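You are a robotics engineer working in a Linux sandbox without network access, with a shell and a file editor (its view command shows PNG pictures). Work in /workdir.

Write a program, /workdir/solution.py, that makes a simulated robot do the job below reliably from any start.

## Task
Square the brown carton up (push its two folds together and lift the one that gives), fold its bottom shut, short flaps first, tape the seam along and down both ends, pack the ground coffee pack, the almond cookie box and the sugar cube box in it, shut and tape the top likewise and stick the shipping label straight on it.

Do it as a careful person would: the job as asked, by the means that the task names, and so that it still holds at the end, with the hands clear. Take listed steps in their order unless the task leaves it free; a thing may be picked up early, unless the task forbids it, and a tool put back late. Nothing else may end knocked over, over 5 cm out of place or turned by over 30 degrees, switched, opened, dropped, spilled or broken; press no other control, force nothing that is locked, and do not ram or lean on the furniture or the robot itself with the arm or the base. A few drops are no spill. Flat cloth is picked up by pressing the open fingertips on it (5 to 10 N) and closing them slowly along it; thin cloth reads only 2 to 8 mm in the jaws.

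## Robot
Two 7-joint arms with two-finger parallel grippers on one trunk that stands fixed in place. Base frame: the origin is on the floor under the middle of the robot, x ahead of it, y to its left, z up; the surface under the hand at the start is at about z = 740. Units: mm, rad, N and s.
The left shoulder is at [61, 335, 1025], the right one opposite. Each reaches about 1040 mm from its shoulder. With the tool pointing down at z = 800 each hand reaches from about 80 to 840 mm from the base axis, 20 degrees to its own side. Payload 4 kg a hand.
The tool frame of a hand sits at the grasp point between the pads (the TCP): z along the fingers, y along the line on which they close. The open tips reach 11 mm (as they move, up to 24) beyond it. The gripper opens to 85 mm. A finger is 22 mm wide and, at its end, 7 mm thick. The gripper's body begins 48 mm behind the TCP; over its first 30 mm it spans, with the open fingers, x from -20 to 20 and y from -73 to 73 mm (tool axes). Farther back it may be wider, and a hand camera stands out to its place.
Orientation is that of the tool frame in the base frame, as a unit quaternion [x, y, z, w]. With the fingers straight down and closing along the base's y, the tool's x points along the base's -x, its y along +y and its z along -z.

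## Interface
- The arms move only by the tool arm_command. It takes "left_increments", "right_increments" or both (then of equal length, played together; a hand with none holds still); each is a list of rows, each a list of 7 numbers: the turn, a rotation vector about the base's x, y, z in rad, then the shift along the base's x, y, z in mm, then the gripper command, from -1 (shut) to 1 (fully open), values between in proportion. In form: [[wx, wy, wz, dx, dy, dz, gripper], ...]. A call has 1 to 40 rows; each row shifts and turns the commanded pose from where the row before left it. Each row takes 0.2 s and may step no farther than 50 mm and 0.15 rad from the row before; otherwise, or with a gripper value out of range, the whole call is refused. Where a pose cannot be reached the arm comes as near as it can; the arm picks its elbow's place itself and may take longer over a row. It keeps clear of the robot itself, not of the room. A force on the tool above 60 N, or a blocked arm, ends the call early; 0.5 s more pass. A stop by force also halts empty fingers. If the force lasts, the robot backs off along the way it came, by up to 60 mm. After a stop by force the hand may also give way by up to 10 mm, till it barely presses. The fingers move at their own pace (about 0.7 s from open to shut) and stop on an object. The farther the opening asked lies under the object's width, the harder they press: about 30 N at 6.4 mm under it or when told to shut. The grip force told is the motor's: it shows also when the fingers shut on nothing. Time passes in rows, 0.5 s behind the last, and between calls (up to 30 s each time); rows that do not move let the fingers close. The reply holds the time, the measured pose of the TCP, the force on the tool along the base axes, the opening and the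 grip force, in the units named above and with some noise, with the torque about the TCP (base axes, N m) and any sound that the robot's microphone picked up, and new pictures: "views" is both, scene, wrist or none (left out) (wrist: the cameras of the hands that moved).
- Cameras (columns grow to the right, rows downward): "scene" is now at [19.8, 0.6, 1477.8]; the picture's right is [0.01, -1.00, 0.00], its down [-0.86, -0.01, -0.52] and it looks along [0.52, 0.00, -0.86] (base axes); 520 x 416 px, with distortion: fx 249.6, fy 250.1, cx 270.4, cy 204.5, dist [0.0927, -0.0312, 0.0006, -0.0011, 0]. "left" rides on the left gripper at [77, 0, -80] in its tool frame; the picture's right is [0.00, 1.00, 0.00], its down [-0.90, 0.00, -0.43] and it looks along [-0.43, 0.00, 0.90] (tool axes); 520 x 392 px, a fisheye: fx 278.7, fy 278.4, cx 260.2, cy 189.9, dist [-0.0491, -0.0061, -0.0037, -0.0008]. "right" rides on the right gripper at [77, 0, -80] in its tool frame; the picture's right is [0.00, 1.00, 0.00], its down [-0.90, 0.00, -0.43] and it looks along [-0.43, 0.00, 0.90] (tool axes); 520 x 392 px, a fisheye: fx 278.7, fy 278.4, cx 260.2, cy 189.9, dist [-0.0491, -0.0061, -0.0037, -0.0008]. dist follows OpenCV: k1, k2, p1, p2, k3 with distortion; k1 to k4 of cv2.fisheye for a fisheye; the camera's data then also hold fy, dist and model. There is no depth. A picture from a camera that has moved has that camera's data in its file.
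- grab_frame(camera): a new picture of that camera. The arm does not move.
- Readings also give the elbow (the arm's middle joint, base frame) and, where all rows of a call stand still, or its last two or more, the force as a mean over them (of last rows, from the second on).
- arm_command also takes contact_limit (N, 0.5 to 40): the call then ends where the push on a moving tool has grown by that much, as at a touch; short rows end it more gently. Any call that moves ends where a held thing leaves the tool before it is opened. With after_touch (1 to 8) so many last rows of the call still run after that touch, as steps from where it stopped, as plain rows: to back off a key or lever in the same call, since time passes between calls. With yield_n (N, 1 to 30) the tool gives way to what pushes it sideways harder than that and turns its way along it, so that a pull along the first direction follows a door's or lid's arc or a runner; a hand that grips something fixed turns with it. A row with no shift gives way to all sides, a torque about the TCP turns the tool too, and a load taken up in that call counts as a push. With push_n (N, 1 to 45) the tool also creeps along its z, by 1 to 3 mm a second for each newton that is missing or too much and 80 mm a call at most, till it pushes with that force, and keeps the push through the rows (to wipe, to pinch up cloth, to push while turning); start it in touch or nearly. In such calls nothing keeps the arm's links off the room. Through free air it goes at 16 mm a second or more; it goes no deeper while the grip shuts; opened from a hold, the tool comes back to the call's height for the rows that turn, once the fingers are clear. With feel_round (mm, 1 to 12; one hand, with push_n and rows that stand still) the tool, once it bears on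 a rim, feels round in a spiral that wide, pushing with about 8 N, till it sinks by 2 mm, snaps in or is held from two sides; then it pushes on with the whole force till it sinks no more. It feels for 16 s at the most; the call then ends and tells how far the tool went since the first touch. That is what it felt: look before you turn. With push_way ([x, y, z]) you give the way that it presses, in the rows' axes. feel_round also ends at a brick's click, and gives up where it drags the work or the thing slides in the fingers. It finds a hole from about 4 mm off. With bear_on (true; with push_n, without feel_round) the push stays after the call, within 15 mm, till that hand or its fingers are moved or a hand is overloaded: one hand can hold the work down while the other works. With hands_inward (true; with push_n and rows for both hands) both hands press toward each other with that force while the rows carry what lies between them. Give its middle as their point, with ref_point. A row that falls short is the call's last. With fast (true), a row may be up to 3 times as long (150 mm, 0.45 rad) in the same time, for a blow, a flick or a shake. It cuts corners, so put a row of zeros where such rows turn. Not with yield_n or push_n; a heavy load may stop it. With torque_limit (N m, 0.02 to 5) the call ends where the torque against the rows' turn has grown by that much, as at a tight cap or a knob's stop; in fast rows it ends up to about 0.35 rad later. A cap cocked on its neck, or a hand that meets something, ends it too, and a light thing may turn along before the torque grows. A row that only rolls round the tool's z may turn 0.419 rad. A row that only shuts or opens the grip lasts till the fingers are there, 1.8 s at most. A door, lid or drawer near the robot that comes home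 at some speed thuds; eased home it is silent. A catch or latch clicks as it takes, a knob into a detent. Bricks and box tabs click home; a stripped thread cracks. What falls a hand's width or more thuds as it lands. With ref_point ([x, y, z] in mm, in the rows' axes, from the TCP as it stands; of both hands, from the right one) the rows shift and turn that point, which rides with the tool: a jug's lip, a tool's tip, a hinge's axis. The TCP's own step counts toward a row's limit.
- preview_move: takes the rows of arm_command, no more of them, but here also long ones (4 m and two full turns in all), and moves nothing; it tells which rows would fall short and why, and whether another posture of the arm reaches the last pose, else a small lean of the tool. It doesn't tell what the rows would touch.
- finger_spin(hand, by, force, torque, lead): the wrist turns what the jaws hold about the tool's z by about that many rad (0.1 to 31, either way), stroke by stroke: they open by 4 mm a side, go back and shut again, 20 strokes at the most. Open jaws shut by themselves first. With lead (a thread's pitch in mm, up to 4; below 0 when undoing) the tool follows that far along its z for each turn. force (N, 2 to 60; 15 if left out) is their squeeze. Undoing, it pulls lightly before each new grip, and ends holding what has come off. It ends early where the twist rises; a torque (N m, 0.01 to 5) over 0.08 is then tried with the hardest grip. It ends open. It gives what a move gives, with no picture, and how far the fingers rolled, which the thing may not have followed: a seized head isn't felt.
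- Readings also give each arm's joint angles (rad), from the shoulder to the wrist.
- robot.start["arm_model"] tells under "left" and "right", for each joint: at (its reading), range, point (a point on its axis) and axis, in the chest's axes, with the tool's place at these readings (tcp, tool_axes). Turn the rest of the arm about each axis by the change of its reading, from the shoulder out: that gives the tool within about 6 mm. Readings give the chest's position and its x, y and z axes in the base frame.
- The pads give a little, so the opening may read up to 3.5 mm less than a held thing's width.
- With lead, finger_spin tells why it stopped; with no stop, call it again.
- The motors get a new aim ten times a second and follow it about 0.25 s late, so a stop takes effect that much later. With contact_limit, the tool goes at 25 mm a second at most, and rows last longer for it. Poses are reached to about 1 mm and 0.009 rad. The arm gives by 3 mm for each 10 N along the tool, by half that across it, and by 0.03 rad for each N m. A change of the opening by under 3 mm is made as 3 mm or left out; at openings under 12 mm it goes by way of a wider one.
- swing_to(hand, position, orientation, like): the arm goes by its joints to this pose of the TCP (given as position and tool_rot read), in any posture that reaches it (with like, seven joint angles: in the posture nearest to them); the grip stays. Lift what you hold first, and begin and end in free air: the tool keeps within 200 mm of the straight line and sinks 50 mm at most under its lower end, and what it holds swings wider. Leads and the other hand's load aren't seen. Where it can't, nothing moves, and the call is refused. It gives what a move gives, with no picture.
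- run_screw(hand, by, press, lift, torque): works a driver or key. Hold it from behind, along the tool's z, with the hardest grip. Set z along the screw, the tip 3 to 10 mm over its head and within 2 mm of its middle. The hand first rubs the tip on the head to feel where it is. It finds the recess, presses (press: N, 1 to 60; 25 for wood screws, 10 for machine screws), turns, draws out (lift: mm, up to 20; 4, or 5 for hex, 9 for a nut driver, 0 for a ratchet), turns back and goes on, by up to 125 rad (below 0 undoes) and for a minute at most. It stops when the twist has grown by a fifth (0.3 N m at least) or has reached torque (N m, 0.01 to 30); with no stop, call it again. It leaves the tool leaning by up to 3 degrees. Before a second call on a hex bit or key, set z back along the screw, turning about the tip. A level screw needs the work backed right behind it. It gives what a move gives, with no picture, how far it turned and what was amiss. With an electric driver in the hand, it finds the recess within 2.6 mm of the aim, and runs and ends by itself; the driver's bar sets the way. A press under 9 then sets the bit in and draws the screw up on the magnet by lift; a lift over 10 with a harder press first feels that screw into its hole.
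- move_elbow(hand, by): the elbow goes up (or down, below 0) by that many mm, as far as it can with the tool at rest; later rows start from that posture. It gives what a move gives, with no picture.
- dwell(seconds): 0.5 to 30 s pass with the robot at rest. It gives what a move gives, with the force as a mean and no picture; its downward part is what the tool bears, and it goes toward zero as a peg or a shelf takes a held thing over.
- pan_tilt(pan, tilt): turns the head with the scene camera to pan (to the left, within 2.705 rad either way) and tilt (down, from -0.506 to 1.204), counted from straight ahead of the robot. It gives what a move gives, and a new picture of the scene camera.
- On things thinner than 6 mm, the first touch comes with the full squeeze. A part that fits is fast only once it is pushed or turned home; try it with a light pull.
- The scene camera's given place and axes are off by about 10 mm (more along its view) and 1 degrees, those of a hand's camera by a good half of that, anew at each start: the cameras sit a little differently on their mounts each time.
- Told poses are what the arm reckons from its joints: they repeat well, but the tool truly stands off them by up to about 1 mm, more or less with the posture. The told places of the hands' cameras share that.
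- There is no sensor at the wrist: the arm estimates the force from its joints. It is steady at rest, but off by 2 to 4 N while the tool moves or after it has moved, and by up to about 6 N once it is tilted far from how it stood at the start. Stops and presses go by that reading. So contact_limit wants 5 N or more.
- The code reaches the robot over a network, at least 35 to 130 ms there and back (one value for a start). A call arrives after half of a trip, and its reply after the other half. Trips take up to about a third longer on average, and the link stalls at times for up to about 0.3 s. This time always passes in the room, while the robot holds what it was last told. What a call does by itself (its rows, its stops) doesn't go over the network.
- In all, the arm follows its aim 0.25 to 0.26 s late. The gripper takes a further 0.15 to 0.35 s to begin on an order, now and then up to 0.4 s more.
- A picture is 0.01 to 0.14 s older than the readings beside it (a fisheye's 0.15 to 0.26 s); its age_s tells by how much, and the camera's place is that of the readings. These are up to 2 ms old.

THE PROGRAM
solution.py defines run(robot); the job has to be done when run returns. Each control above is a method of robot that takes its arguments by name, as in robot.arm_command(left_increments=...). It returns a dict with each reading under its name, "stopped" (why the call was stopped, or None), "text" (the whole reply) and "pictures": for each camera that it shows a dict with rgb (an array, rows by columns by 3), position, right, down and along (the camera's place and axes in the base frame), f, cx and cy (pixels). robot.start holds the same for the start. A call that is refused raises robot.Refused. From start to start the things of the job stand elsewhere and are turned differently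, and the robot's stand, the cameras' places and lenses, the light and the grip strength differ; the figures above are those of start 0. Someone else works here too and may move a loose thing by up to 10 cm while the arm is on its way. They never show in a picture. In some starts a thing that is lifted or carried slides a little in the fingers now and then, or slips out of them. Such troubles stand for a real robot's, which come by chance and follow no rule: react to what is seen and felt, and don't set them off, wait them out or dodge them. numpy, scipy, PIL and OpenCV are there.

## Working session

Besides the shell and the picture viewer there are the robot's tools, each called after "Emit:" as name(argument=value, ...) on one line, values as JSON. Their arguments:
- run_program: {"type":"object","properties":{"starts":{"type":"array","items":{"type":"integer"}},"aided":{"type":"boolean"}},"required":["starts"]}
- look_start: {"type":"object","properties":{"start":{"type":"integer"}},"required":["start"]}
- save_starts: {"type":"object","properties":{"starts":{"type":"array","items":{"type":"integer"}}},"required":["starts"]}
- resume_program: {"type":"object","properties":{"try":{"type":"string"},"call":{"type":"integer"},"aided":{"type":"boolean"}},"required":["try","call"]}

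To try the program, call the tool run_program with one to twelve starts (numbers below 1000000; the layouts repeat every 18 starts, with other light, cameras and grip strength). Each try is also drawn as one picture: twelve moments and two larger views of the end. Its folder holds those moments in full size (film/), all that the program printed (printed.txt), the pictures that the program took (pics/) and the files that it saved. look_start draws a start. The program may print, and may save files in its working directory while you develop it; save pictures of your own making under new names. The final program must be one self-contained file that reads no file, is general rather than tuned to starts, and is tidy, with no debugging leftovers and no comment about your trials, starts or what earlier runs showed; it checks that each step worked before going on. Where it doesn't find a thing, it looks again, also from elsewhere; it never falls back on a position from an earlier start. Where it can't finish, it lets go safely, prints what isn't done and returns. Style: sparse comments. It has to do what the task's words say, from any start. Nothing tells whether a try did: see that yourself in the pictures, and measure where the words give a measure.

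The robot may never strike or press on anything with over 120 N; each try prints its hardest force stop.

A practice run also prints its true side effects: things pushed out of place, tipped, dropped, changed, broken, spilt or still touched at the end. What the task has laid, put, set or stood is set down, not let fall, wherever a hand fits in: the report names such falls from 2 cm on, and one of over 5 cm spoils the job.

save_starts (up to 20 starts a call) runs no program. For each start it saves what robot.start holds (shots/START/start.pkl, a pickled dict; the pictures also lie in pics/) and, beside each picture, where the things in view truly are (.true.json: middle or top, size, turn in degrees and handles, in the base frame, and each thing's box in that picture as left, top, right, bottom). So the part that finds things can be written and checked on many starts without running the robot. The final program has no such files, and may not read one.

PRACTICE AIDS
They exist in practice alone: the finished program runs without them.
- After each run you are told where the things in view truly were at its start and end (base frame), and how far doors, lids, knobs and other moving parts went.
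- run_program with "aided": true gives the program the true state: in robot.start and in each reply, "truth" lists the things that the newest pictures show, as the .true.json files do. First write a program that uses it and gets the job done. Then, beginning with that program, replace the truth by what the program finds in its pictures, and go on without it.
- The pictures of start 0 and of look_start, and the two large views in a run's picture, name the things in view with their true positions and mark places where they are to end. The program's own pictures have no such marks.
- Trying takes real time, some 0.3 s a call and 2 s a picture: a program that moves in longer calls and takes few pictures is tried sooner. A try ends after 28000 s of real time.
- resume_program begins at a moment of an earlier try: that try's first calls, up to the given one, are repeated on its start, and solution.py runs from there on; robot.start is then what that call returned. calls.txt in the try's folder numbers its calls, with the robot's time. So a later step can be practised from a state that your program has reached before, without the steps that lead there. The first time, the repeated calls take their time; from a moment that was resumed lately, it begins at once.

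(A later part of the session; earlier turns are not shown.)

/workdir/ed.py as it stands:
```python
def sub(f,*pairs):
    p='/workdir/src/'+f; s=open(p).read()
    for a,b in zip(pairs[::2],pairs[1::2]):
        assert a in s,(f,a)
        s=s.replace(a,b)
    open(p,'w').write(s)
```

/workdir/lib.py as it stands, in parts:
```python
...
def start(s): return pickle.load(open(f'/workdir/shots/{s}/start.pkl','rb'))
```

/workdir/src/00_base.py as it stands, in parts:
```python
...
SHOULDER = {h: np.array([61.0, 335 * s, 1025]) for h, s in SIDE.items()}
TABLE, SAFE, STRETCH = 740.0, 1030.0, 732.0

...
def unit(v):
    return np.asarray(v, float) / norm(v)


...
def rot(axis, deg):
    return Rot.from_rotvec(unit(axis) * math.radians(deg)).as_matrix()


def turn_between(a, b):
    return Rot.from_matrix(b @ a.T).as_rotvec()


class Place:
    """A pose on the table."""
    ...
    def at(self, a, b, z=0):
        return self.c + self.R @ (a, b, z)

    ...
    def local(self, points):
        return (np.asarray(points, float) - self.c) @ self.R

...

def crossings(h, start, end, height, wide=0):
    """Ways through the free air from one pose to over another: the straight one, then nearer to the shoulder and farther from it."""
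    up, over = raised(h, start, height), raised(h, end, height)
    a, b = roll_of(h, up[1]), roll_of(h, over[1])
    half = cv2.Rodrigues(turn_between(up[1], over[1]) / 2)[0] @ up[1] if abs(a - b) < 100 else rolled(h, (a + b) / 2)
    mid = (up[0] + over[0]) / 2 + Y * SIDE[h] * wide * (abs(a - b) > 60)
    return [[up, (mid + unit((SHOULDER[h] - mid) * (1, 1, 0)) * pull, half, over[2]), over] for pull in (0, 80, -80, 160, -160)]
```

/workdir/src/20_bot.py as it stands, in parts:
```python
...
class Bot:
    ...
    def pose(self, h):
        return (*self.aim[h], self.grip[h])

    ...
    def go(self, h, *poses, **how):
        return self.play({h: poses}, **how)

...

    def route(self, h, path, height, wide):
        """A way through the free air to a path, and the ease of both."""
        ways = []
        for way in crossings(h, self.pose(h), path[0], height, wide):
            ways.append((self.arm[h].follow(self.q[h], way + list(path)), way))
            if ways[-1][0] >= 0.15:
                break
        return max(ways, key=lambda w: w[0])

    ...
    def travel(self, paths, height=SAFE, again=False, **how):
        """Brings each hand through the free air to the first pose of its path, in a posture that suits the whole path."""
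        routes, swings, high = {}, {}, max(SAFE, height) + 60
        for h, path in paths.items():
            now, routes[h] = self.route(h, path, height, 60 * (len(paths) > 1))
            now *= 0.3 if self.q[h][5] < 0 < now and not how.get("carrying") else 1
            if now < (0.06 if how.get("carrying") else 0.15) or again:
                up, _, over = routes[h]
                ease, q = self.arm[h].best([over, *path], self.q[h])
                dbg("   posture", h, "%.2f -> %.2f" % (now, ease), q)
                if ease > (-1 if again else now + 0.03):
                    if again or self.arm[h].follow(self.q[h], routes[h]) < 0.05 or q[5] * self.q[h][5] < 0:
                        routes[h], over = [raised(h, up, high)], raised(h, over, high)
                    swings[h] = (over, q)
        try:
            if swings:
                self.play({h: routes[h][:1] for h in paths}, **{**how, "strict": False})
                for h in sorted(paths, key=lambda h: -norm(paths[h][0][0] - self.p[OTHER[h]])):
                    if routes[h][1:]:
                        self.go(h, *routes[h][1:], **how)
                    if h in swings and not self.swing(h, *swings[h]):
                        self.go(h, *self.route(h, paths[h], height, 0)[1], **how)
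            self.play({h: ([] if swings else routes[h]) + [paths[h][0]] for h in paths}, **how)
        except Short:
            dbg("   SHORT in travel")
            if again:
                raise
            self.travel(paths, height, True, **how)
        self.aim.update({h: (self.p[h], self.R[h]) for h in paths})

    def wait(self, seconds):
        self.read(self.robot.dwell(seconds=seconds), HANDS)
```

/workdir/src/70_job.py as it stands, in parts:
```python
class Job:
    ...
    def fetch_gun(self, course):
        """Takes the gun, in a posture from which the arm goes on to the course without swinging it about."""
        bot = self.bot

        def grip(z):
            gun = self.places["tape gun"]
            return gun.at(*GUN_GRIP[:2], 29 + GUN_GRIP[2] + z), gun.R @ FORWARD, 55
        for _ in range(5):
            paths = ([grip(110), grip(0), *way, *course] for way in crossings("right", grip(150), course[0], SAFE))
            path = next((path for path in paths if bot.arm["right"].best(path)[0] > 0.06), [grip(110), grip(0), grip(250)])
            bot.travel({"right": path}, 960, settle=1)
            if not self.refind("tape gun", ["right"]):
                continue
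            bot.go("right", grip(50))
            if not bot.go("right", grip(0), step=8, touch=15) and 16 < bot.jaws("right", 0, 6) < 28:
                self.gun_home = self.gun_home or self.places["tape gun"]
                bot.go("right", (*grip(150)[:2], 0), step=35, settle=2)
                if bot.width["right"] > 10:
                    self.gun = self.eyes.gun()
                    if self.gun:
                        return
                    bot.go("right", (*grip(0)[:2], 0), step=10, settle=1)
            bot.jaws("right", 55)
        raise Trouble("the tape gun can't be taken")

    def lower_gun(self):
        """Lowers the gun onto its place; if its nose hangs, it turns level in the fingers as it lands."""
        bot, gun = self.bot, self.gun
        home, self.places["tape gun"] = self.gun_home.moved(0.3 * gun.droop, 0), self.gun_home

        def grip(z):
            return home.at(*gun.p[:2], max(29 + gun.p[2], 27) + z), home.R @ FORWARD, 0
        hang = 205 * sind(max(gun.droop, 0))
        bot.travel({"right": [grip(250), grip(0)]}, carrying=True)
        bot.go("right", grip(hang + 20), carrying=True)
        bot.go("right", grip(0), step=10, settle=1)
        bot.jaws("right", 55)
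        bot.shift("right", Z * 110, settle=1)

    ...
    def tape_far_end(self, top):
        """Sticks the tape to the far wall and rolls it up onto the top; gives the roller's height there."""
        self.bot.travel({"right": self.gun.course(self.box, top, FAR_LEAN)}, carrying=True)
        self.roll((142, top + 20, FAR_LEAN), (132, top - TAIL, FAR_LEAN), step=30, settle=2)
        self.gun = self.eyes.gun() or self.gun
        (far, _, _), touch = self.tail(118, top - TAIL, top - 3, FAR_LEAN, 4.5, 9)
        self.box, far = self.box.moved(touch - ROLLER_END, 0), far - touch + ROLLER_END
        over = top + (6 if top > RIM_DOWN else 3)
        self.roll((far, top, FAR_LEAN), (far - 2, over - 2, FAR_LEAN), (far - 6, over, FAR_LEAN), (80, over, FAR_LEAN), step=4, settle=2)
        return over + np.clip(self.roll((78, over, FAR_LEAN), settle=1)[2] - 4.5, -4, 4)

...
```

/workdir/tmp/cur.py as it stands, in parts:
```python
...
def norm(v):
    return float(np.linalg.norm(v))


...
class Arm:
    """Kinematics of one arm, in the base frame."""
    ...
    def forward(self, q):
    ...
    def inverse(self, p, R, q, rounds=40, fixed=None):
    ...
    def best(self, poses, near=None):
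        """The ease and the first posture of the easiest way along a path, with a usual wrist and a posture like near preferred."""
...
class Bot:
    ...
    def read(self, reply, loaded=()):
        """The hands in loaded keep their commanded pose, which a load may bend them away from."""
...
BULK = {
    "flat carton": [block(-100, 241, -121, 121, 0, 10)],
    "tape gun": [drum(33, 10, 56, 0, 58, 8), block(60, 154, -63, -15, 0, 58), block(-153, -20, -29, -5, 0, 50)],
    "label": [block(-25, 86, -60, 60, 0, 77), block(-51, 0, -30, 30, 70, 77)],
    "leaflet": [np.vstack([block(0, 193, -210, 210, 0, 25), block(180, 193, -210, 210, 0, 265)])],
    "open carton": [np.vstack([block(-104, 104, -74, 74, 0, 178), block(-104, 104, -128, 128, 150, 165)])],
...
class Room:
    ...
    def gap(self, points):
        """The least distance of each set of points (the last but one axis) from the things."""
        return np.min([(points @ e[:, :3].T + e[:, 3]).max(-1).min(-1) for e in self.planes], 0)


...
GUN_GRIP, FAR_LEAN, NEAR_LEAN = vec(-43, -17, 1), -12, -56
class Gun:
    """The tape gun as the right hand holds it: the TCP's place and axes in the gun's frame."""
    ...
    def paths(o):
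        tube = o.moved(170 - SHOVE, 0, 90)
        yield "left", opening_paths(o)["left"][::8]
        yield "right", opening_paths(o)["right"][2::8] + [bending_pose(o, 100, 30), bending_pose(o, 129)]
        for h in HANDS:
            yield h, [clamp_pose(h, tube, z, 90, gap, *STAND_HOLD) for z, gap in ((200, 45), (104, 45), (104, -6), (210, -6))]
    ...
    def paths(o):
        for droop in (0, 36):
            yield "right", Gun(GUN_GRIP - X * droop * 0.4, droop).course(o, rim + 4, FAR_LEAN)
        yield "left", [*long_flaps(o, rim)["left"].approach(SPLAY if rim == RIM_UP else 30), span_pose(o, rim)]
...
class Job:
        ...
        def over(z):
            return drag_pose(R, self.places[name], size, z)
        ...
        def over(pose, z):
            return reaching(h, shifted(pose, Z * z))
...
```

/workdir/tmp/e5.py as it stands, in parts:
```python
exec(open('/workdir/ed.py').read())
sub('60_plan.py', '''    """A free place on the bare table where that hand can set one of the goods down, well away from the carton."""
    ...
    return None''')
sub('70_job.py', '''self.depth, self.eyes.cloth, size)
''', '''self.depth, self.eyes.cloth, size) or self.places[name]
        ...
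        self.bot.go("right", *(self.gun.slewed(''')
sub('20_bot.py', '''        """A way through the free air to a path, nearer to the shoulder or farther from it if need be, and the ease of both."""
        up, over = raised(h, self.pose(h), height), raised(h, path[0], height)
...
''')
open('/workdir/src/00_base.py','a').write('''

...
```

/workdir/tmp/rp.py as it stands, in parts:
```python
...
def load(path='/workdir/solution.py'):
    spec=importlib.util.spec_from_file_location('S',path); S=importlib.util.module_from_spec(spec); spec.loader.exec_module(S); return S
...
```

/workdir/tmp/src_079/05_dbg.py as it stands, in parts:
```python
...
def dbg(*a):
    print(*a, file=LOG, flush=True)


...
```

```bash
cd /workdir && cat tmp/t3.py; echo ------; cat tmp/t1.py; echo -----; cat tmp/rp.py; cat mk.py; nproc
```

```text
import sys,pickle,time; sys.path.insert(0,'/workdir/tmp')
from rp import *
S=load('/workdir/tmp/cur.py')
st=pickle.load(open('/workdir/shots/3/start.pkl','rb'))
arm=S.Arm(st,'right')
cases=[((532,-533,13),(495,-243,14)),((521,-566,7),(512,-257,13)),((624,-421,2),(548,-211,13)),((485,-419,26),(475,-175,27)),((511,-591,1),(490,-218,18)),((378,-360,0),(440,-185,15)),((606,-509,-6),(529,-206,15)),((416,-548,-6),(475,-196,20))]
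for g,b in cases:
    gun,box=S.Place(*g),S.Place(*b)
    grip=lambda z:(gun.at(*S.GUN_GRIP[:2],30+z),gun.R@S.FORWARD,55)
    for top in (176,110):
        course=S.Gun().course(box,top,S.FAR_LEAN)
        w=S.crossings('right',grip(150),course[0],S.SAFE)[0]
        out=[];hi=[]
        q,ok=arm.inverse(*grip(150)[:2],[-0.1,0.7,-0.75,1.7,0,1.1,0],60,fixed=2)
        for pull,lean in ((120,25),(120,45),(160,0),(160,20),(160,35),(160,50),(200,25),(240,0)):
            mid=w[1][0]; m=(mid+S.unit((S.SHOULDER['right']-mid)*(1,1,0))*pull,S.rot(np.cross(mid-S.SHOULDER['right'],S.Z),lean)@w[1][1],0)
            out.append(round(float(arm.best([grip(110),grip(0),w[0],m,w[2],*course])[0]),2))
            hi.append(round(float(arm.follow(q,[w[0],m,w[2],*course])),2))
        print(g,top,out,'course',round(float(arm.best(course)[0]),2),'high elbow',hi)
------
import sys,pickle,time; sys.path.insert(0,'/workdir/tmp')
from rp import *
N=load('/workdir/tmp/cur.py'); O=load('/workdir/tmp/final_v4.py')
st=pickle.load(open('/workdir/shots/3/start.pkl','rb'))
for S in (O,N):
    arms={h:S.Arm(st,h) for h in S.HANDS}; P=S.Place
    pl={'flat carton':P(433,-181,-92),'ground coffee pack':P(281,-91,-88),'almond cookie box':P(325,45,88),'sugar cube box':P(475,-22,176),'label':P(567,22,-3),'tape gun':P(419,-553,1),'leaflet':P(620,-372,13)}
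    depth=S.ground(pl)
    spot=S.working_place(arms,{k:pl[k] for k in('label','tape gun','leaflet')},depth,106); print('spot',spot.c,spot.yaw)
    def cloth(p): return float(((p[:,0]>520)&(p[:,0]<740)&(p[:,1]>190)&(p[:,1]<400)).mean())
    for nm,cur in (('ground coffee pack',dict(pl)),('sugar cube box',{**pl,'ground coffee pack':P(439,121,-70)})):
        t=time.time()
        try:
            g=S.spare_place(arms,'left',S.Room({**{k:v for k,v in cur.items() if k!=nm},'open carton':spot}),depth,cloth,S.GOODS[nm]); print(nm,g.c,g.yaw,round(time.time()-t,1))
        except Exception as e: print(nm,repr(e))
S=N
import itertools
cases=[((532,-533,13),(495,-243,14)),((521,-566,7),(512,-257,13)),((624,-421,2),(548,-211,13)),((378,-360,0),(440,-185,15)),((425,-581,6),(520,-222,16)),((485,-419,26),(475,-175,27)),((456,-470,5),(470,-145,20)),((606,-509,-6),(529,-206,15)),((416,-548,-6),(475,-196,20)),((511,-591,1),(490,-218,18))]
for g,b in cases:
    gun,box=S.Place(*g),S.Place(*b); out=[]
    grip=lambda z:(gun.at(*S.GUN_GRIP[:2],30+z),gun.R@S.FORWARD,55)
    for top in (176,110):
        course=S.Gun().course(box,top,S.FAR_LEAN); t=time.time()
        r=[arms['right'].best([grip(110),grip(0),*w,*course]) for w in S.crossings('right',grip(150),course[0],S.SAFE)]
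        out.append(([round(float(x[0]),2) for x in r],None if r[0][1] is None else np.round(r[0][1][[2,4,6]],1).tolist(),round(time.time()-t,1)))
    print(g,b,out)
-----
import sys,json,glob,cv2,numpy as np,importlib.util
def load(path='/workdir/solution.py'):
    spec=importlib.util.spec_from_file_location('S',path); S=importlib.util.module_from_spec(spec); spec.loader.exec_module(S); return S
def pic(p):
    d=json.load(open(p[:-4]+'.json')); d['rgb']=cv2.imread(p)[...,::-1].copy(); return d
def calib(S,run,h):
    ps=sorted(glob.glob(f'/workdir/runs/{run}/pics/*_{h}.png'))[:5]
    vs=[S.View(pic(p)) for p in ps]
    if h=='scene': return np.zeros(6),S.colour_cast(vs[1:2])
    return S.mount_error(vs),S.colour_cast(vs)
"""mk.py [truth|final] [until=K] [resume=RUN:STAGE] [nopeek] -> solution.py"""
import sys,re,glob,py_compile,pickle,base64
a=sys.argv[1:]; opt=dict(x.split('=') for x in a if '=' in x)
files=sorted(glob.glob('/workdir/src/[0-9]*.py'))
if 'truth' in a: files=[f for f in files if '44_eyes' not in f]
if 'final' in a: files=[f for f in files if '05_dbg' not in f and '45_truth' not in f]
parts=[open(f).read() for f in files]
if 'truth' not in a: parts=[p.split('\n\nclass Eyes:\n    """Stand-in')[0] for p in parts]
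s=''.join(parts)
if 'final' in a: s=''.join(l for l in s.splitlines(True) if not re.search(r'\bdbg\w*\(',l))
r=None
if 'resume' in opt:
    run,k=opt['resume'].split(':'); r=open(f'/workdir/runs/{run}/stage{k}.txt').read(); print('resume at call',pickle.loads(base64.b64decode(r))['calls'])
s=s.replace('RESUME, UNTIL, PEEK = None, 99, True','RESUME, UNTIL, PEEK = %r, %s, %s'%(r,opt.get('until',99),'nopeek' not in a))
s=s.replace('INSPECT = False','INSPECT = %s'%('inspect' in a)).replace('KNOWN, START = None','KNOWN, START = '+open('/workdir/tmp/known.json').read())
out=opt.get('out','/workdir/solution.py'); open(out,'w').write(s); py_compile.compile(out,doraise=True); print(s.count('\n'),'lines')
2
```

```bash
cd /workdir && grep -n "GUN" src/30_shapes.py src/50_paths.py src/60_plan.py | head -40; sed -n '/^class Gun/,/^def /p' src/50_paths.py
```

```text
src/50_paths.py:130:GUN_GRIP, FAR_LEAN, NEAR_LEAN = vec(-43, -17, 1), -12, -56
src/50_paths.py:136:    def __init__(self, p=GUN_GRIP, droop=0):
src/60_plan.py:96:            yield "right", Gun(GUN_GRIP - X * droop * 0.4, droop).course(o, rim + 4, FAR_LEAN)
class Gun:
    """The tape gun as the right hand holds it: the TCP's place and axes in the gun's frame."""

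    def __init__(self, p=GUN_GRIP, droop=0):
        self.p, self.droop, self.R = p, droop, rot(Y, -droop) @ FORWARD

    def pose(self, box, a, z, lean, b=0):
        """The hand's pose with the roller at that place of the carton; lean 0 is nose down, below 0 nose ahead."""
        nose, back = -Z * cosd(lean) - box.e1 * sind(lean), box.e1 * cosd(lean) - Z * sind(lean)
        A = np.column_stack([nose, back, np.cross(nose, back)])
        return box.at(a, b, z) + A @ (self.p - ROLLER), A @ self.R, 0

    def slewed(self, pose):
        """The pose, turned about the roller by the few degrees that may be needed to keep the wrist off the shoulder."""
        roller = self.roller(*pose[:2])
        turns = [rot(Z, a) for a in np.linspace(0, 5, 21)]
        return first_within("right", [(roller + turn @ (pose[0] - roller), turn @ pose[1], 0) for turn in turns], 250, math.inf)

    def roller(self, p, R):
        return p + R @ self.R.T @ (ROLLER - self.p)

    def course(self, box, top, lean):
        """The outline of the whole run, from beside the far wall to the cut."""
        marks = ((135, top + 70, -25, -100), (140, top + 20, -25), (140, top - TAIL, lean), (112, top - TAIL, lean), (112, top + 8, lean),
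                 (0, top + 8, lean), (-117, top, NEAR_LEAN), (-110, top - TAIL, NEAR_LEAN), (-110, top - TAIL, -38), (-135, top - TAIL, -38), (-135, top - 30, -30, -120))
        return [self.pose(box, *m) for m in marks]


def handle_pose(gun, along, z, turn):
```

```bash
cd /workdir && cat src/30_shapes.py; ls runs | tail -30; cat tmp/chk.py
```

```text
def block(a0, a1, b0, b1, z0, z1):
    return vec(*itertools.product((a0, a1), (b0, b1), (z0, z1)))


def drum(a, b, r, z0, z1, n=16):
    return vec(*[(a + r * cosd(t), b + r * sind(t), z) for t in np.arange(n) * 360 / n for z in (z0, z1)])


GOODS = {"ground coffee pack": (115, 58, 40), "almond cookie box": (110, 52, 38), "sugar cube box": (85, 55, 30)}
BULK = {
    "flat carton": [block(-100, 241, -121, 121, 0, 10)],
    "tape gun": [drum(33, 10, 56, 0, 58, 8), block(60, 154, -63, -15, 0, 58), block(-153, -20, -29, -5, 0, 50)],
    "label": [block(-25, 86, -60, 60, 0, 77), block(-51, 0, -30, 30, 70, 77)],
    "leaflet": [np.vstack([block(0, 193, -210, 210, 0, 25), block(180, 193, -210, 210, 0, 265)])],
    "open carton": [np.vstack([block(-104, 104, -74, 74, 0, 178), block(-104, 104, -128, 128, 150, 165)])],
    **{name: [block(-a / 2, a / 2, -b / 2, b / 2, 0, c)] for name, (a, b, c) in GOODS.items()},
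}


def middle(name, place):
    return place.at(70 * (name == "flat carton"), 0)


def outline(a0, a1, b0, b1, z, spacing=25):
    a, b = (np.linspace(lo, hi, int((hi - lo) / spacing) + 2) for lo, hi in ((a0, a1), (b0, b1)))
    return vec(*[(i, j, z) for i in a for j in (b0, b1)], *[(i, j, z) for j in b[1:-1] for i in (a0, a1)])


def filled(a0, a1, b0, b1, z, spacing=25):
    a, b = (np.linspace(lo, hi, int((hi - lo) / spacing) + 2) for lo, hi in ((a0, a1), (b0, b1)))
    return vec(*itertools.product(a, b, [z]))


def footprint(size, z=12):
    return filled(-size[0] / 2, size[0] / 2, -size[1] / 2, size[1] / 2, z)


def hand_points(pose):
    """Points on the hand's hull: fingers, knuckles, camera and wrist."""
    p, R, opening = pose
    w = opening / 2
    cuts = ((0, -11, 11, w + 7), (30, -11, 11, w + 12), (35, -20, 20, w + 17), (60, -20, 20, min(73, w + 40)), (95, -20, 20, min(73, w + 61)),
            (105, -58, 97, 22), (145, -58, 97, 22), (145, -45, 45, 45), (215, -45, 45, 45), (285, -45, 45, 45))
    points = np.vstack([outline(x0, x1, -y, y, tip(opening) - back, 45) for back, x0, x1, y in cuts])
    return p + points @ R.T


class Room:
    """The things on the table, as obstacles."""

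    def __init__(self, places):
        self.planes = [ConvexHull(place.put(part)).equations for name, place in places.items() for part in BULK[name]]

    def gap(self, points):
        """The least distance of each set of points (the last but one axis) from the things."""
        return np.min([(points @ e[:, :3].T + e[:, 3]).max(-1).min(-1) for e in self.planes], 0)


def ground(places):
    """A function for how deep points lie within the part of the table that the things show to be there."""
    feet = [place.put(block(-60, 200, -50, 50, 0, 0) if name == "flat carton" else np.vstack(BULK[name])) for name, place in places.items()]
    e = ConvexHull(np.vstack(feet)[:, :2]).equations
    return lambda points: -(points[..., :2] @ e[:, :2].T + e[:, 2]).max(-1)
073_start271
073_start55
074_start230
075_start230
076_start230
077_start324
077_start325
077_start326
077_start327
077_start328
077_start329
077_start330
077_start331
077_start332
077_start333
077_start334
077_start335
078_start333
079_start336
079_start337
079_start338
079_start339
079_start340
079_start341
079_start342
079_start343
079_start344
079_start345
079_start351
079_start369
import ast,builtins,re
src=open('/workdir/solution.py').read()
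t=ast.parse(src)
defs={}
for n in ast.walk(t):
    if isinstance(n,(ast.FunctionDef,ast.ClassDef)): defs[n.name]=n.lineno
for n in t.body:
    if isinstance(n,ast.Assign):
        for x in ast.walk(n.targets[0]):
            if isinstance(x,ast.Name): defs[x.id]=n.lineno
used=set()
for n in ast.walk(t):
    if isinstance(n,ast.Name) and isinstance(n.ctx,ast.Load): used.add(n.id)
    if isinstance(n,ast.Attribute): used.add(n.attr)
print("unused",[k for k in defs if k not in used and not k.startswith('__')])
stored={n.id for n in ast.walk(t) if isinstance(n,ast.Name) and isinstance(n.ctx,ast.Store)}|{a.arg for n in ast.walk(t) if isinstance(n,ast.arguments) for a in n.args+n.kwonlyargs+([n.vararg] if n.vararg else [])+([n.kwarg] if n.kwarg else [])}|set(defs)|{(a.asname or a.name).split('.')[0] for n in ast.walk(t) if isinstance(n,(ast.Import,ast.ImportFrom)) for a in n.names}|{n.name for n in ast.walk(t) if isinstance(n,ast.ExceptHandler)}
print("undefined",{n.id for n in ast.walk(t) if isinstance(n,ast.Name) and n.id not in stored and not hasattr(builtins,n.id)})
print("leftovers",re.findall(r"dbg\w*|MOCK|DROPS|truth|[^_]open\(|pickle|imwrite",src))
```

```bash
cd /workdir && cat > tmp/e6.py <<'EOF'
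exec(open('/workdir/ed.py').read())
sub('00_base.py',
'''def crossings(h, start, end, height, wide=0):
    """Ways through the free air from one pose to over another: the straight one, then nearer to the shoulder and farther from it."""''',
'''def crossings(h, start, end, height, wide=0, lean=0):
    """Ways through the free air from one pose to over another: the straight one, then nearer to the shoulder, leaning or not, and farther."""''',
'''    return [[up, (mid + unit((SHOULDER[h] - mid) * (1, 1, 0)) * pull, half, over[2]), over] for pull in (0, 80, -80, 160, -160)]''',
'''    inward = unit((SHOULDER[h] - mid) * (1, 1, 0))
    detours = [(0, 0), (80, 0), (-80, 0), *[(120, lean), (160, lean)] * bool(lean), (160, 0), (-160, 0)]
    return [[up, (mid + inward * pull, rot(np.cross(Z, inward), a) @ half, over[2]), over] for pull, a in detours]''')
EOF
cat ed.py; cp -r src tmp/src_pre6; python3 tmp/e6.py; python3 mk.py final out=tmp/cur.py
cat > tmp/t4.py <<'EOF'
import sys,pickle,time; sys.path.insert(0,'/workdir/tmp')
from rp import *
S=load('/workdir/tmp/cur.py')
st=pickle.load(open('/workdir/shots/3/start.pkl','rb'))
arm=S.Arm(st,'right')
print(np.cross(np.array([1.,0,0]),S.Z), np.cross(S.Z,np.array([-1.,0,0])))
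cases=[((532,-533,13),(495,-243,14)),((521,-566,7),(512,-257,13)),((624,-421,2),(548,-211,13)),((378,-360,0),(440,-185,15)),((425,-581,6),(520,-222,16)),((485,-419,26),(475,-175,27)),((456,-470,5),(470,-145,20)),((606,-509,-6),(529,-206,15)),((416,-548,-6),(475,-196,20)),((511,-591,1),(490,-218,18))]
G=S.Gun()
pts=np.vstack(S.BULK['tape gun'])-[0,0,29]
def hull(p,R): return p+(pts-G.p)@(R@G.R.T).T
for g,b in cases:
    gun,box=S.Place(*g),S.Place(*b)
    grip=lambda z:(gun.at(*S.GUN_GRIP[:2],30+z),gun.R@S.FORWARD,55)
    for top in (176,110):
        course=S.Gun().course(box,top,S.FAR_LEAN); t=time.time()
        ws=S.crossings('right',grip(150),course[0],S.SAFE,0,45)
        r=[arm.best([grip(110),grip(0),*w,*course]) for w in ws]
        low=[]
        for w in ws:
            zs=[];gap=[]
            for a,c in ((w[0],w[1]),(w[1],w[2])):
                for k in np.linspace(0,1,9):
                    H=hull(a[0]+(c[0]-a[0])*k,cv2.Rodrigues(S.turn_between(a[1],c[1])*k)[0]@a[1])
                    L=box.local(H); zs.append(H[:,2].min()); gap.append(np.max([np.abs(L[:,0])-104,np.abs(L[:,1])-74,L[:,2]-top],0).min())
            low.append((int(min(zs)),int(min(gap))))
        print(g,top,[round(float(x[0]),2) for x in r],low,round(time.time()-t,1))
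EOF
python3 tmp/t4.py
```

```text
def sub(f,*pairs):
    p='/workdir/src/'+f; s=open(p).read()
    for a,b in zip(pairs[::2],pairs[1::2]):
        assert a in s,(f,a)
        s=s.replace(a,b)
    open(p,'w').write(s)
2016 lines
[ 0. -1.  0.] [ 0. -1.  0.]
(532, -533, 13) 176 [-1.0, -1.0, -1.0, 0.21, 0.26, 0.02, -1.0] [(946, 44), (946, 42), (946, 44), (964, 48), (964, 48), (946, 38), (946, 44)] 0.3
(532, -533, 13) 110 [-1.0, -1.0, -1.0, 0.3, 0.32, 0.15, -1.0] [(896, 48), (896, 46), (896, 48), (902, 52), (902, 52), (896, 46), (896, 48)] 0.3
(521, -566, 7) 176 [-1.0, -1.0, -1.0, 0.08, 0.14, -1.0, -1.0] [(945, 44), (945, 44), (945, 44), (964, 48), (964, 48), (945, 38), (945, 44)] 0.3
(521, -566, 7) 110 [-1.0, -1.0, -1.0, 0.19, 0.18, 0.11, -1.0] [(895, 48), (895, 46), (895, 48), (902, 52), (902, 52), (895, 46), (895, 48)] 0.3
(624, -421, 2) 176 [-1.0, -1.0, -1.0, 0.05, 0.05, 0.03, -1.0] [(944, 44), (944, 38), (944, 44), (965, 49), (965, 49), (944, 37), (944, 45)] 0.3
(624, -421, 2) 110 [-1.0, -1.0, -1.0, 0.22, 0.21, 0.17, -1.0] [(895, 45), (895, 45), (895, 48), (902, 52), (902, 52), (895, 45), (895, 48)] 0.3
(378, -360, 0) 176 [0.31, 0.31, 0.19, 0.31, 0.31, 0.31, -1.0] [(943, 37), (943, 37), (943, 40), (965, 49), (965, 49), (943, 37), (943, 44)] 0.3
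(378, -360, 0) 110 [0.31, 0.31, 0.31, 0.31, 0.31, 0.31, -1.0] [(894, 45), (894, 45), (894, 45), (902, 52), (902, 52), (894, 44), (894, 48)] 0.3
(425, -581, 6) 176 [-1.0, -1.0, -1.0, 0.07, 0.06, 0.04, -1.0] [(944, 44), (944, 44), (944, 44), (964, 48), (964, 48), (944, 37), (944, 44)] 0.3
(425, -581, 6) 110 [-1.0, 0.0, -1.0, 0.19, 0.19, 0.17, -1.0] [(895, 48), (895, 46), (895, 48), (902, 52), (902, 52), (895, 45), (895, 48)] 0.3
(485, -419, 26) 176 [-1.0, -1.0, -1.0, 0.04, 0.04, -1.0, -1.0] [(946, 42), (946, 38), (946, 44), (964, 48), (964, 48), (946, 36), (946, 44)] 0.3
(485, -419, 26) 110 [-1.0, -1.0, -1.0, 0.16, 0.15, 0.1, -1.0] [(896, 46), (896, 46), (896, 48), (902, 52), (902, 52), (896, 46), (896, 48)] 0.3
(456, -470, 5) 176 [-1.0, 0.25, -1.0, 0.47, 0.47, 0.45, -1.0] [(943, 44), (943, 44), (943, 44), (964, 48), (964, 48), (943, 39), (943, 44)] 0.3
(456, -470, 5) 110 [0.12, 0.4, -1.0, 0.35, 0.35, 0.46, -1.0] [(894, 48), (894, 47), (894, 48), (902, 52), (902, 52), (894, 45), (894, 48)] 0.3
(606, -509, -6) 176 [-1.0, -1.0, -1.0, 0.17, 0.17, 0.06, -1.0] [(941, 43), (941, 43), (941, 43), (964, 48), (964, 48), (941, 41), (941, 43)] 0.3
(606, -509, -6) 110 [-1.0, -1.0, -1.0, 0.29, 0.28, 0.22, -1.0] [(893, 47), (893, 47), (893, 47), (902, 52), (902, 52), (893, 45), (893, 47)] 0.3
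(416, -548, -6) 176 [-1.0, 0.13, -1.0, 0.37, 0.36, 0.31, -1.0] [(940, 43), (940, 43), (940, 43), (963, 47), (963, 47), (940, 36), (940, 43)] 0.3
(416, -548, -6) 110 [0.0, 0.28, -1.0, 0.37, 0.4, 0.43, -1.0] [(893, 47), (893, 46), (893, 47), (901, 51), (901, 51), (893, 44), (893, 47)] 0.3
(511, -591, 1) 176 [-1.0, -1.0, -1.0, 0.22, 0.27, 0.06, -1.0] [(942, 44), (942, 44), (942, 44), (963, 47), (963, 47), (942, 41), (942, 44)] 0.3
(511, -591, 1) 110 [-1.0, -1.0, -1.0, 0.29, 0.28, 0.18, -1.0] [(894, 48), (894, 48), (894, 48), (901, 51), (901, 51), (894, 45), (894, 48)] 0.3
```

```bash
cd /workdir && cat > tmp/e7.py <<'EOF'
exec(open('/workdir/ed.py').read())
sub('20_bot.py',
'''    def route(self, h, path, height, wide):''','''    def route(self, h, path, height, wide=0, lean=0):''',
'''crossings(h, self.pose(h), path[0], height, wide):''','''crossings(h, self.pose(h), path[0], height, wide, lean):''',
'''self.route(h, paths[h], height, 0)[1]''','''self.route(h, paths[h], height)[1]''',
'''    def wait(self, seconds):''',
'''    def convey(self, h, path):
        """Carries a bulky thing to the first pose of a path, by rows if they get there: a swing would take it out past the table."""
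        ease, way = self.route(h, path, SAFE, lean=DETOUR_LEAN)
        dbg("   convey %.2f" % ease, self.q[h])
        with contextlib.suppress(Short):
            if ease > 0.02:
                self.go(h, *way, path[0], carrying=True)
                self.aim[h] = (self.p[h], self.R[h])
                return
        self.travel({h: path}, carrying=True)

    def wait(self, seconds):''')
sub('00_base.py','TABLE, SAFE, STRETCH = 740.0, 1030.0, 732.0','TABLE, SAFE, STRETCH, DETOUR_LEAN = 740.0, 1030.0, 732.0, 45')
sub('70_job.py',
'''            paths = ([grip(110), grip(0), *way, *course] for way in crossings("right", grip(150), course[0], SAFE))
            path = next((path for path in paths if bot.arm["right"].best(path)[0] > 0.06), [grip(110), grip(0), grip(250)])
            bot.travel({"right": path}, 960, settle=1)''',
'''            paths = [[grip(110), grip(0), *way, *course] for way in crossings("right", grip(150), course[0], SAFE, lean=DETOUR_LEAN)]
            ease, path = max(((min(bot.arm["right"].best(path)[0], 0.2), path) for path in paths), key=lambda choice: choice[0])
            bot.travel({"right": path if ease > 0.02 else [grip(110), grip(0), grip(250)]}, 960, settle=1)''',
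'''        bot.travel({"right": [grip(250), grip(0)]}, carrying=True)''','''        bot.convey("right", [grip(250), grip(0)])''',
'''        self.bot.travel({"right": self.gun.course(self.box, top, FAR_LEAN)}, carrying=True)''','''        self.bot.convey("right", self.gun.course(self.box, top, FAR_LEAN))''')
EOF
python3 tmp/e7.py; python3 mk.py final out=tmp/cur.py; sed -n 1,216p src/05_dbg.py; head -c 1500 runs/079_start341/calls.txt; ls runs/079_start341
```

```text
2026 lines

import json, pickle, base64, sys, os, time, traceback
LOG, SEEN = open("log.txt", "w"), open("seen.jsonl", "w")
MOCK = [float(os.environ["MOCK_DROOP"])] if "MOCK_DROOP" in os.environ else None
RESUME, UNTIL, PEEK = None, 99, True
INSPECT = False
KNOWN, START = None, [-1]
np.set_printoptions(precision=2, suppress=True)


def dbg(*a):
    print(*a, file=LOG, flush=True)


class Counter:
    def __init__(self, robot):
        self.robot, self.start, self.Refused, self.calls = robot, robot.start, robot.Refused, 0

    def __getattr__(self, name):
        def call(**k):
            self.calls += 1
            COUNT[0] = self.calls
            return getattr(self.robot, name)(**k)
        return call


COUNT, JOB = [0], [None]


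def dbg_robot(robot):
    for cam in ("scene", *HANDS):
        if cam not in robot.start.setdefault("pictures", {}):
            robot.start["pictures"][cam] = robot.grab_frame(camera=cam)["pictures"][cam]
    pic = robot.start["pictures"]["scene"]
    START[0] = KNOWN["F"].get("%.2f%.2f" % (pic["cx"], pic["f"]), -1)
    return Counter(robot)


def dbg_where():
    f = sys._getframe()
    while f and not (isinstance(f.f_locals.get("self"), Job) and f.f_code.co_name not in ("<lambda>", "park", "overlook", "roll", "lay")):
        f = f.f_back
    return "%s:%d" % (f.f_code.co_name, f.f_lineno) if f else ""


def dbg_call(b):
    r = b.last
    s = "#%d %s t=%.0f" % (COUNT[0], dbg_where(), r["t"])
    for h in HANDS:
        s += " |%s %s F%s w%.0f" % (h[0], ",".join("%.0f" % x for x in b.p[h]), ",".join("%.0f" % x for x in b.force[h]), b.width[h])
    if r.get("heard"):
        s += " heard=%s" % r["heard"]
    if r.get("stopped"):
        s += " STOP " + r["stopped"][11:].replace("the force on the tool changed by as much as was asked; the commanded pose now lies on the row's line, as far along as the tool got", "touch")
    dbg(s)
    dbg("        q", " | ".join(",".join("%.2f" % x for x in b.q[h]) + " e" + ",".join("%.0f" % x for x in r[h + "_elbow"]) + " g%.0f" % r[h + "_grip_force"] for h in HANDS))
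    for line in r["text"].split("\n"):
        if "out of reach" in line:
            dbg("   SHORT", line.replace("out of reach, approached as far as the arm can", "")[:200])


TRUTH = {}


def dbg_tag():
    f, names = sys._getframe(1), []
    while f:
        if isinstance(f.f_locals.get("self"), (Job, Eyes)) and f.f_code.co_name not in ("grab", "view", "see", "<lambda>", "<listcomp>", "<genexpr>"):
            names.append(f.f_code.co_name + (" " + f.f_locals["name"] if not names and isinstance(f.f_locals.get("name"), str) else ""))
        f = f.f_back
    return "<".join(names[:3])


def dbg_truth(r, tag, cam, bot=None):
    T = {t["name"].replace("brown carton ", ""): t for t in r.get("truth", [])}
    TRUTH.update({n: (COUNT[0], t) for n, t in T.items()})
    if not MOCK:
        job = JOB[0]
        extra = {"opening": bot.width.get(cam), "box": job and job.box and [*job.box.c[:2], job.box.yaw]} if bot else {}
        print(json.dumps({"call": COUNT[0], "tag": tag, "cam": cam, "truth": T, **extra}), file=SEEN, flush=True)
    return T


def dbg_recent(bot, name):
    def recent():
        return {n: t for n, (c, t) in TRUTH.items() if c >= COUNT[0] - 2}
    if name not in recent() and TRUTH and PEEK:
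        dbg_truth(bot.robot.grab_frame(camera="scene"), "peek truth", "scene")
    return recent()


def dbg_found(bot, name, place, q, *more):
    T = true_place(name, {n: t for n, (c, t) in TRUTH.items() if c >= COUNT[0] - 2 or name in ("leaflet", "flat carton")})
    dbg("   found", name, place and "%.0f %.0f %.1f" % (*place.c[:2], place.yaw), "q %.2f" % q, *("%.1f" % m for m in more),
        T and place and "ERR %.1f %.1f %.1f" % (*T.local(place.c)[:2], wrap(place.yaw - T.yaw, 180)) or "")


def dbg_carton(bot, guess, x, q):
    T = dbg_recent(bot, "brown carton")
    box, p = true_box(T, len(x) == 4 and T.get("brown carton", {}).get("tilt", 0) > 45 and T["brown carton"]["tilt"] < 135), Place(*x[:3])
    dbg("   carton q %.2f moved %.1f %.1f %.1f" % (q, *guess.local(p.c)[:2], p.yaw - guess.yaw), np.round(x[3:]), box and "ERR %.1f %.1f %.1f" % (*box.local(p.c)[:2], wrap(p.yaw - box.yaw, 90)) or "")
    if T:
        dbg_line(T, "seen")


def dbg_held(bot, h, name, x, q):
    t = dbg_recent(bot, name).get(name)
    p, R, _ = grasp_pose(Place(0, 0, 0), GOODS[name])
    dbg("   held", name, "q %.2f" % q, np.round(x, 1), "TRUE %s tilt %s" % (np.round(R @ (bot.R[h].T @ (vec(*t["centre"]) - bot.p[h])) + p - Z * (TABLE + GOODS[name][2] / 2), 1), t["tilt"]) if t else "")


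def dbg_gun(bot, gun, q):
    t, s = dbg_recent(bot, "red tape gun").get("red tape gun"), ""
    if t:
        R, p = bot.R["right"], bot.p["right"]
        c, h = R.T @ (vec(*t["centre"]) - p), R.T @ (vec(*t["handles"][0]) - p)
        droop = math.degrees(math.atan2((c - h)[2], (c - h)[0]))
        s = "TRUE %.1f %s" % (droop, np.round(-Gun(droop=droop).R @ c, 1))
    dbg("   gun droop %.1f q %.2f" % (gun.droop, q), np.round(gun.p, 1), s)


def dbg_line(T, tag):
    c = T.get("brown carton")
    s = "   T %s " % tag + ("c=%s yaw=%s tilt=%s " % (",".join("%.0f" % x for x in c["centre"]), c["yaw"], c["tilt"]) if c else "")
    s += " ".join("%s=%.0f" % ("".join(w[0] for w in n.split()[:2]), t["now"]) for n, t in sorted(T.items()) if "now" in t)
    if "gun" in tag and "red tape gun" in T:
        s = "   T %s %s" % (tag, {k: v for k, v in T["red tape gun"].items() if k in ("centre", "yaw", "tilt", "foot_top_z", "handles")})
    if c and tag.startswith(("stow", "open", "label", "shut")):
        box = true_box(T)
        for n, t in T.items():
            if (n in GOODS or n == "shipping label") and norm(box.local(t["centre"])[:2]) < 130:
                s += " %s@%s,%d,%d" % (n.split()[1], ",".join("%.0f" % x for x in box.local(t["centre"])), wrap(t["yaw"] - box.yaw - 90, 180), t["tilt"])
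    dbg(s)


def dbg_peek(b, tag, cam="scene"):
    if PEEK and not MOCK and (TRUTH or tag == "failed"):
        T = dbg_truth(b.robot.grab_frame(camera=cam), "peek " + tag, cam)
        if T:
            dbg_line(T, tag)


def dbg_roller(b, gun, box, mark):
    A = b.R["right"] @ gun.R.T
    p = box.local(b.p["right"] + A @ (ROLLER - gun.p))
    dbg("   roller %.1f %.1f %.1f lean %.1f  aim %.1f %.1f  F %s" % (*p, math.degrees(math.atan2(-A[:, 0] @ box.e1, -A[2, 0])), mark[0], mark[1], np.round(b.force["right"] @ box.R, 1)))


def dbg_inspect(job, rim):
    if MOCK or not INSPECT:
        return
    b, box = job.bot, job.box
    job.park("right")
    for R, eye in ((tool(-Z + box.e1 * 1.0, box.e1), box.at(-220, 0, rim + 200)), (tool(-Z - box.e1 * 0.1, box.e1), box.at(250, 0, rim + 130))):
        p = eye - R @ (77, 0, -80)
        try:
            b.travel({"right": [(p, R, 85)]}, settle=1)
        except Trouble:
            pass
        dbg_peek(b, "inspect", "right")


def dbg_route(b, routes, paths):
    pass


def dbg_stage(job, k, name):
    JOB[0] = job
    if RESUME:
        state = pickle.loads(base64.b64decode(RESUME))
        if k < state["k"]:
            return True
        if k == state["k"]:
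            job.bot.robot.calls = COUNT[0] = state["calls"]
            job.places = {n: Place(*v) for n, v in state["places"].items()}
            job.box = state["box"] and Place(*state["box"])
            job.depth = ground({n: Place(*v) for n, v in state["first"].items()})
            job.first = state["first"]
            job.bot.aim, job.bot.grip = state["aim"], state["grip"]
            job.eyes.__dict__.update(state["eyes"])
            job.eyes.samples = {h: [0] * 9 for h in HANDS}
    flat = {n: (*p.c[:2], p.yaw) for n, p in job.places.items()}
    if k == 1:
        job.first = flat
    state = dict(k=k, calls=COUNT[0], places=flat, box=job.box and (*job.box.c[:2], job.box.yaw), first=getattr(job, "first", None),
                 aim=job.bot.aim, grip=job.bot.grip, eyes={a: v for a, v in job.eyes.__dict__.items() if a in ("error", "cast")})
    with open("stage%d.txt" % k, "w") as f:
        f.write(base64.b64encode(pickle.dumps(state)).decode())
    dbg("== %d %s  call %d t=%.0f" % (k, name, COUNT[0], job.bot.last["t"]), job.box and "box %.0f %.0f %.1f" % (*job.box.c[:2], job.box.yaw) or "")
    return k >= UNTIL


def dbg_end(job):
    if not MOCK:
        dbg_peek(job.bot, "end")


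def dbg_fail(job, trouble):
    dbg("FAILED", trouble, "|", " ".join("%s:%d" % (f.name, f.lineno) for f in traceback.extract_tb(trouble.__traceback__)))
    dbg_peek(job.bot, "failed")
    for h in HANDS:
        dbg_peek(job.bot, "failed", h)


DROPS = {}


def dbg_drop(bot, k):
    who = sys._getframe(2).f_code.co_name
    if k >= DROPS.get(who, 99):
        DROPS.pop(who)
        d = unit(bot.p["left"] - bot.p["right"])
        keep = {h: bot.pose(h) for h in HANDS}
        bot.both(lambda h: [shifted(keep[h], d * SIDE[h] * 17)], settle=3)
        bot.both(lambda h: [keep[h]], step=6, settle=2)
        dbg_peek(bot, "dropped at %d" % k)
1 5.4 s arm_command
2 5.6 s grab_frame
3 6.0 s grab_frame
4 6.5 s grab_frame
5 15.3 s arm_command
6 15.5 s grab_frame
7 18.8 s arm_command
8 18.9 s grab_frame
9 22.1 s arm_command
10 22.2 s grab_frame
11 25.3 s arm_command
12 25.5 s grab_frame
13 29.1 s arm_command
14 30.8 s arm_command
15 30.9 s grab_frame
16 34.5 s arm_command
17 34.6 s grab_frame
18 42.3 s arm_command
19 42.5 s grab_frame
20 42.6 s grab_frame
21 47.3 s arm_command
22 49.0 s arm_command
23 51.0 s arm_command
24 52.5 s arm_command
25 52.6 s grab_frame
26 52.8 s grab_frame
27 61.1 s arm_command
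28 61.3 s grab_frame
29 61.5 s grab_frame
30 66.0 s arm_command
31 69.2 s arm_command
32 70.9 s arm_command
33 74.0 s arm_command
34 79.6 s arm_command
35 81.8 s arm_command
36 84.1 s arm_command
37 86.1 s arm_command
38 98.8 s dwell
39 102.6 s arm_command
40 106.4 s arm_command
41 106.5 s grab_frame
42 108.2 s arm_command
43 111.5 s arm_command
44 112.4 s swing_to
45 115.6 s arm_command
46 118.2 s swing_to
47 119.2 s arm_command
48 121.1 s arm_command
49 123.3 s arm_command
50 125.4 s arm_command
51 128.2 s arm_command
52 131.1 s arm_command
53 133.9 s arm_command
54 135.5 s arm_command
55 136.7 s arm_command
56 137.5 s arm_command
57 139.3 s arm_command
58 140.4 s arm_command
59 144.6 s arm_command
60 148.2 s arm_command
61 150.1 s swing_to
62 151.1 s arm_command
63 151.2 s grab_frame
64 156.5 s arm_command
65 158.3 s arm_command
66 160.8 s arm_command
67 162.6 s arm_command
68 166.3 s arm_command
69 166.4 s grab_fracalls.txt
film
film.png
pics
printed.txt
solution.py
```

```bash
cd /workdir && cat > tmp/t5.py <<'EOF'
import sys,pickle,time; sys.path.insert(0,'/workdir/tmp')
from rp import *
S=load('/workdir/tmp/cur.py')
st=pickle.load(open('/workdir/shots/3/start.pkl','rb'))
arm=S.Arm(st,'right')
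cases=[((532,-533,13),(495,-243,14)),((521,-566,7),(512,-257,13)),((624,-421,2),(548,-211,13)),((378,-360,0),(440,-185,15)),((425,-581,6),(520,-222,16)),((485,-419,26),(475,-175,27)),((456,-470,5),(470,-145,20)),((606,-509,-6),(529,-206,15)),((416,-548,-6),(475,-196,20)),((511,-591,1),(490,-218,18))]
def walk(q,poses):
    p,R=arm.forward(q)[:2]
    for p1,R1,*_ in poses:
        a=S.turn_between(R,R1); n=int(max(S.norm(p1-p)/40,S.norm(a)/0.15))+1
        for k in range(1,n+1): q,ok=arm.inverse(p+(p1-p)*k/n,cv2.Rodrigues(a*k/n)[0]@R,q,20)
        p,R=p1,R1
    return q
class B(S.Bot):
    def __init__(s,q): s.arm={'right':arm}; s.q={'right':q}; s.aim={'right':arm.forward(q)[:2]}; s.grip={'right':0}
G=S.Gun()
pts=np.vstack(S.BULK['tape gun'])-[0,0,29]
def hull(p,R): return p+(pts-G.p)@(R@G.R.T).T
def clear(poses,box,top):
    zs=[];gap=[]
    for a,c in zip(poses,poses[1:]):
        for k in np.linspace(0,1,9):
            H=hull(a[0]+(c[0]-a[0])*k,cv2.Rodrigues(S.turn_between(a[1],c[1])*k)[0]@a[1])
            L=box.local(H); zs.append(H[:,2].min()); gap.append(np.max([np.abs(L[:,0])-104,np.abs(L[:,1])-74,L[:,2]-top],0).min())
    return int(min(zs)),int(min(gap))
for g,b in cases:
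    gun,box=S.Place(*g),S.Place(*b)
    grip=lambda z:(gun.at(*S.GUN_GRIP[:2],30+z),gun.R@S.FORWARD,55)
    for top in (176,110):
        course=S.Gun().course(box,top,S.FAR_LEAN); t=time.time()
        paths=[[grip(110),grip(0),*w,*course] for w in S.crossings('right',grip(150),course[0],S.SAFE,lean=45)]
        ease,k=max(((min(arm.best(p)[0],.2),k) for k,p in enumerate(paths)),key=lambda c:c[0])
        q=walk(arm.best(paths[k])[1],[grip(0),grip(150)])
        e1,way=B(q).route('right',course,S.SAFE,lean=45)
        q=walk(q,way+course+[G.pose(box,-80,top+20,-25,-170)])
        e2,back=B(q).route('right',[grip(250),grip(0)],S.SAFE,lean=45)
        e0=B(q).route('right',[grip(250),grip(0)],S.SAFE)[0]
        print(g,top,'plan %.2f k%d go %.2f back %.2f (plain %.2f)'%(ease,k,e1,e2,e0),np.round(way[1][0]),np.round(back[1][0]),clear(back,box,top),round(time.time()-t,1))
EOF
python3 tmp/t5.py
```

```text
(532, -533, 13) 176 plan 0.20 k3 go 0.21 back 0.26 (plain -1.00) [ 432. -414. 1098.] [ 342. -453. 1073.] (917, 66) 0.4
(532, -533, 13) 110 plan 0.20 k3 go 0.31 back 0.30 (plain 0.23) [ 432. -414. 1065.] [ 342. -453. 1040.] (852, 66) 0.4
(521, -566, 7) 176 plan 0.14 k4 go 0.14 back 0.21 (plain -1.00) [ 395. -422. 1098.] [ 345. -469. 1073.] (916, 66) 0.4
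(521, -566, 7) 110 plan 0.19 k3 go 0.19 back 0.25 (plain 0.19) [ 434. -432. 1065.] [ 345. -469. 1040.] (852, 66) 0.4
(624, -421, 2) 176 plan 0.05 k3 go 0.05 back 0.47 (plain 0.31) [ 499. -358. 1098.] [ 404. -400. 1073.] (917, 66) 0.4
(624, -421, 2) 110 plan 0.20 k3 go 0.22 back 0.26 (plain 0.26) [ 499. -358. 1065.] [ 443. -408. 1040.] (851, 66) 0.4
(378, -360, 0) 176 plan 0.20 k0 go 0.34 back 0.34 (plain 0.34) [ 443. -319. 1098.] [ 348. -380. 1073.] (907, 66) 0.3
(378, -360, 0) 110 plan 0.20 k0 go 0.34 back 0.32 (plain 0.32) [ 443. -319. 1065.] [ 348. -380. 1040.] (851, 66) 0.3
(425, -581, 6) 176 plan 0.07 k3 go 0.07 back 0.24 (plain 0.10) [ 392. -419. 1098.] [ 307. -458. 1073.] (916, 66) 0.4
(425, -581, 6) 110 plan 0.19 k3 go 0.19 back 0.35 (plain 0.23) [ 392. -419. 1065.] [ 307. -458. 1040.] (852, 66) 0.4
(485, -419, 26) 176 plan 0.04 k4 go 0.05 back 0.12 (plain 0.05) [ 366. -338. 1098.] [ 290. -385. 1073.] (916, 66) 0.4
(485, -419, 26) 110 plan 0.16 k3 go 0.16 back 0.19 (plain 0.15) [ 406. -338. 1065.] [ 329. -394. 1040.] (852, 66) 0.4
(456, -470, 5) 176 plan 0.20 k1 go 0.25 back 0.31 (plain 0.31) [ 421. -348. 1098.] [ 334. -401. 1073.] (907, 66) 0.4
(456, -470, 5) 110 plan 0.20 k1 go 0.40 back 0.22 (plain 0.22) [ 421. -348. 1065.] [ 411. -420. 1040.] (851, 66) 0.4
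(606, -509, -6) 176 plan 0.17 k3 go 0.17 back 0.42 (plain 0.25) [ 481. -387. 1098.] [ 390. -430. 1073.] (916, 66) 0.4
(606, -509, -6) 110 plan 0.20 k3 go 0.29 back 0.20 (plain 0.20) [ 481. -387. 1065.] [ 429. -441. 1040.] (851, 66) 0.4
(416, -548, -6) 176 plan 0.20 k3 go 0.37 back 0.34 (plain 0.29) [ 363. -389. 1098.] [ 283. -432. 1073.] (915, 66) 0.4
(416, -548, -6) 110 plan 0.20 k1 go 0.29 back 0.27 (plain 0.27) [ 403. -397. 1065.] [ 319. -448. 1040.] (850, 66) 0.4
(511, -591, 1) 176 plan 0.20 k3 go 0.22 back 0.24 (plain -1.00) [ 419. -420. 1098.] [ 336. -464. 1073.] (916, 66) 0.4
(511, -591, 1) 110 plan 0.20 k3 go 0.30 back 0.28 (plain 0.22) [ 419. -420. 1065.] [ 336. -464. 1040.] (852, 66) 0.4
```

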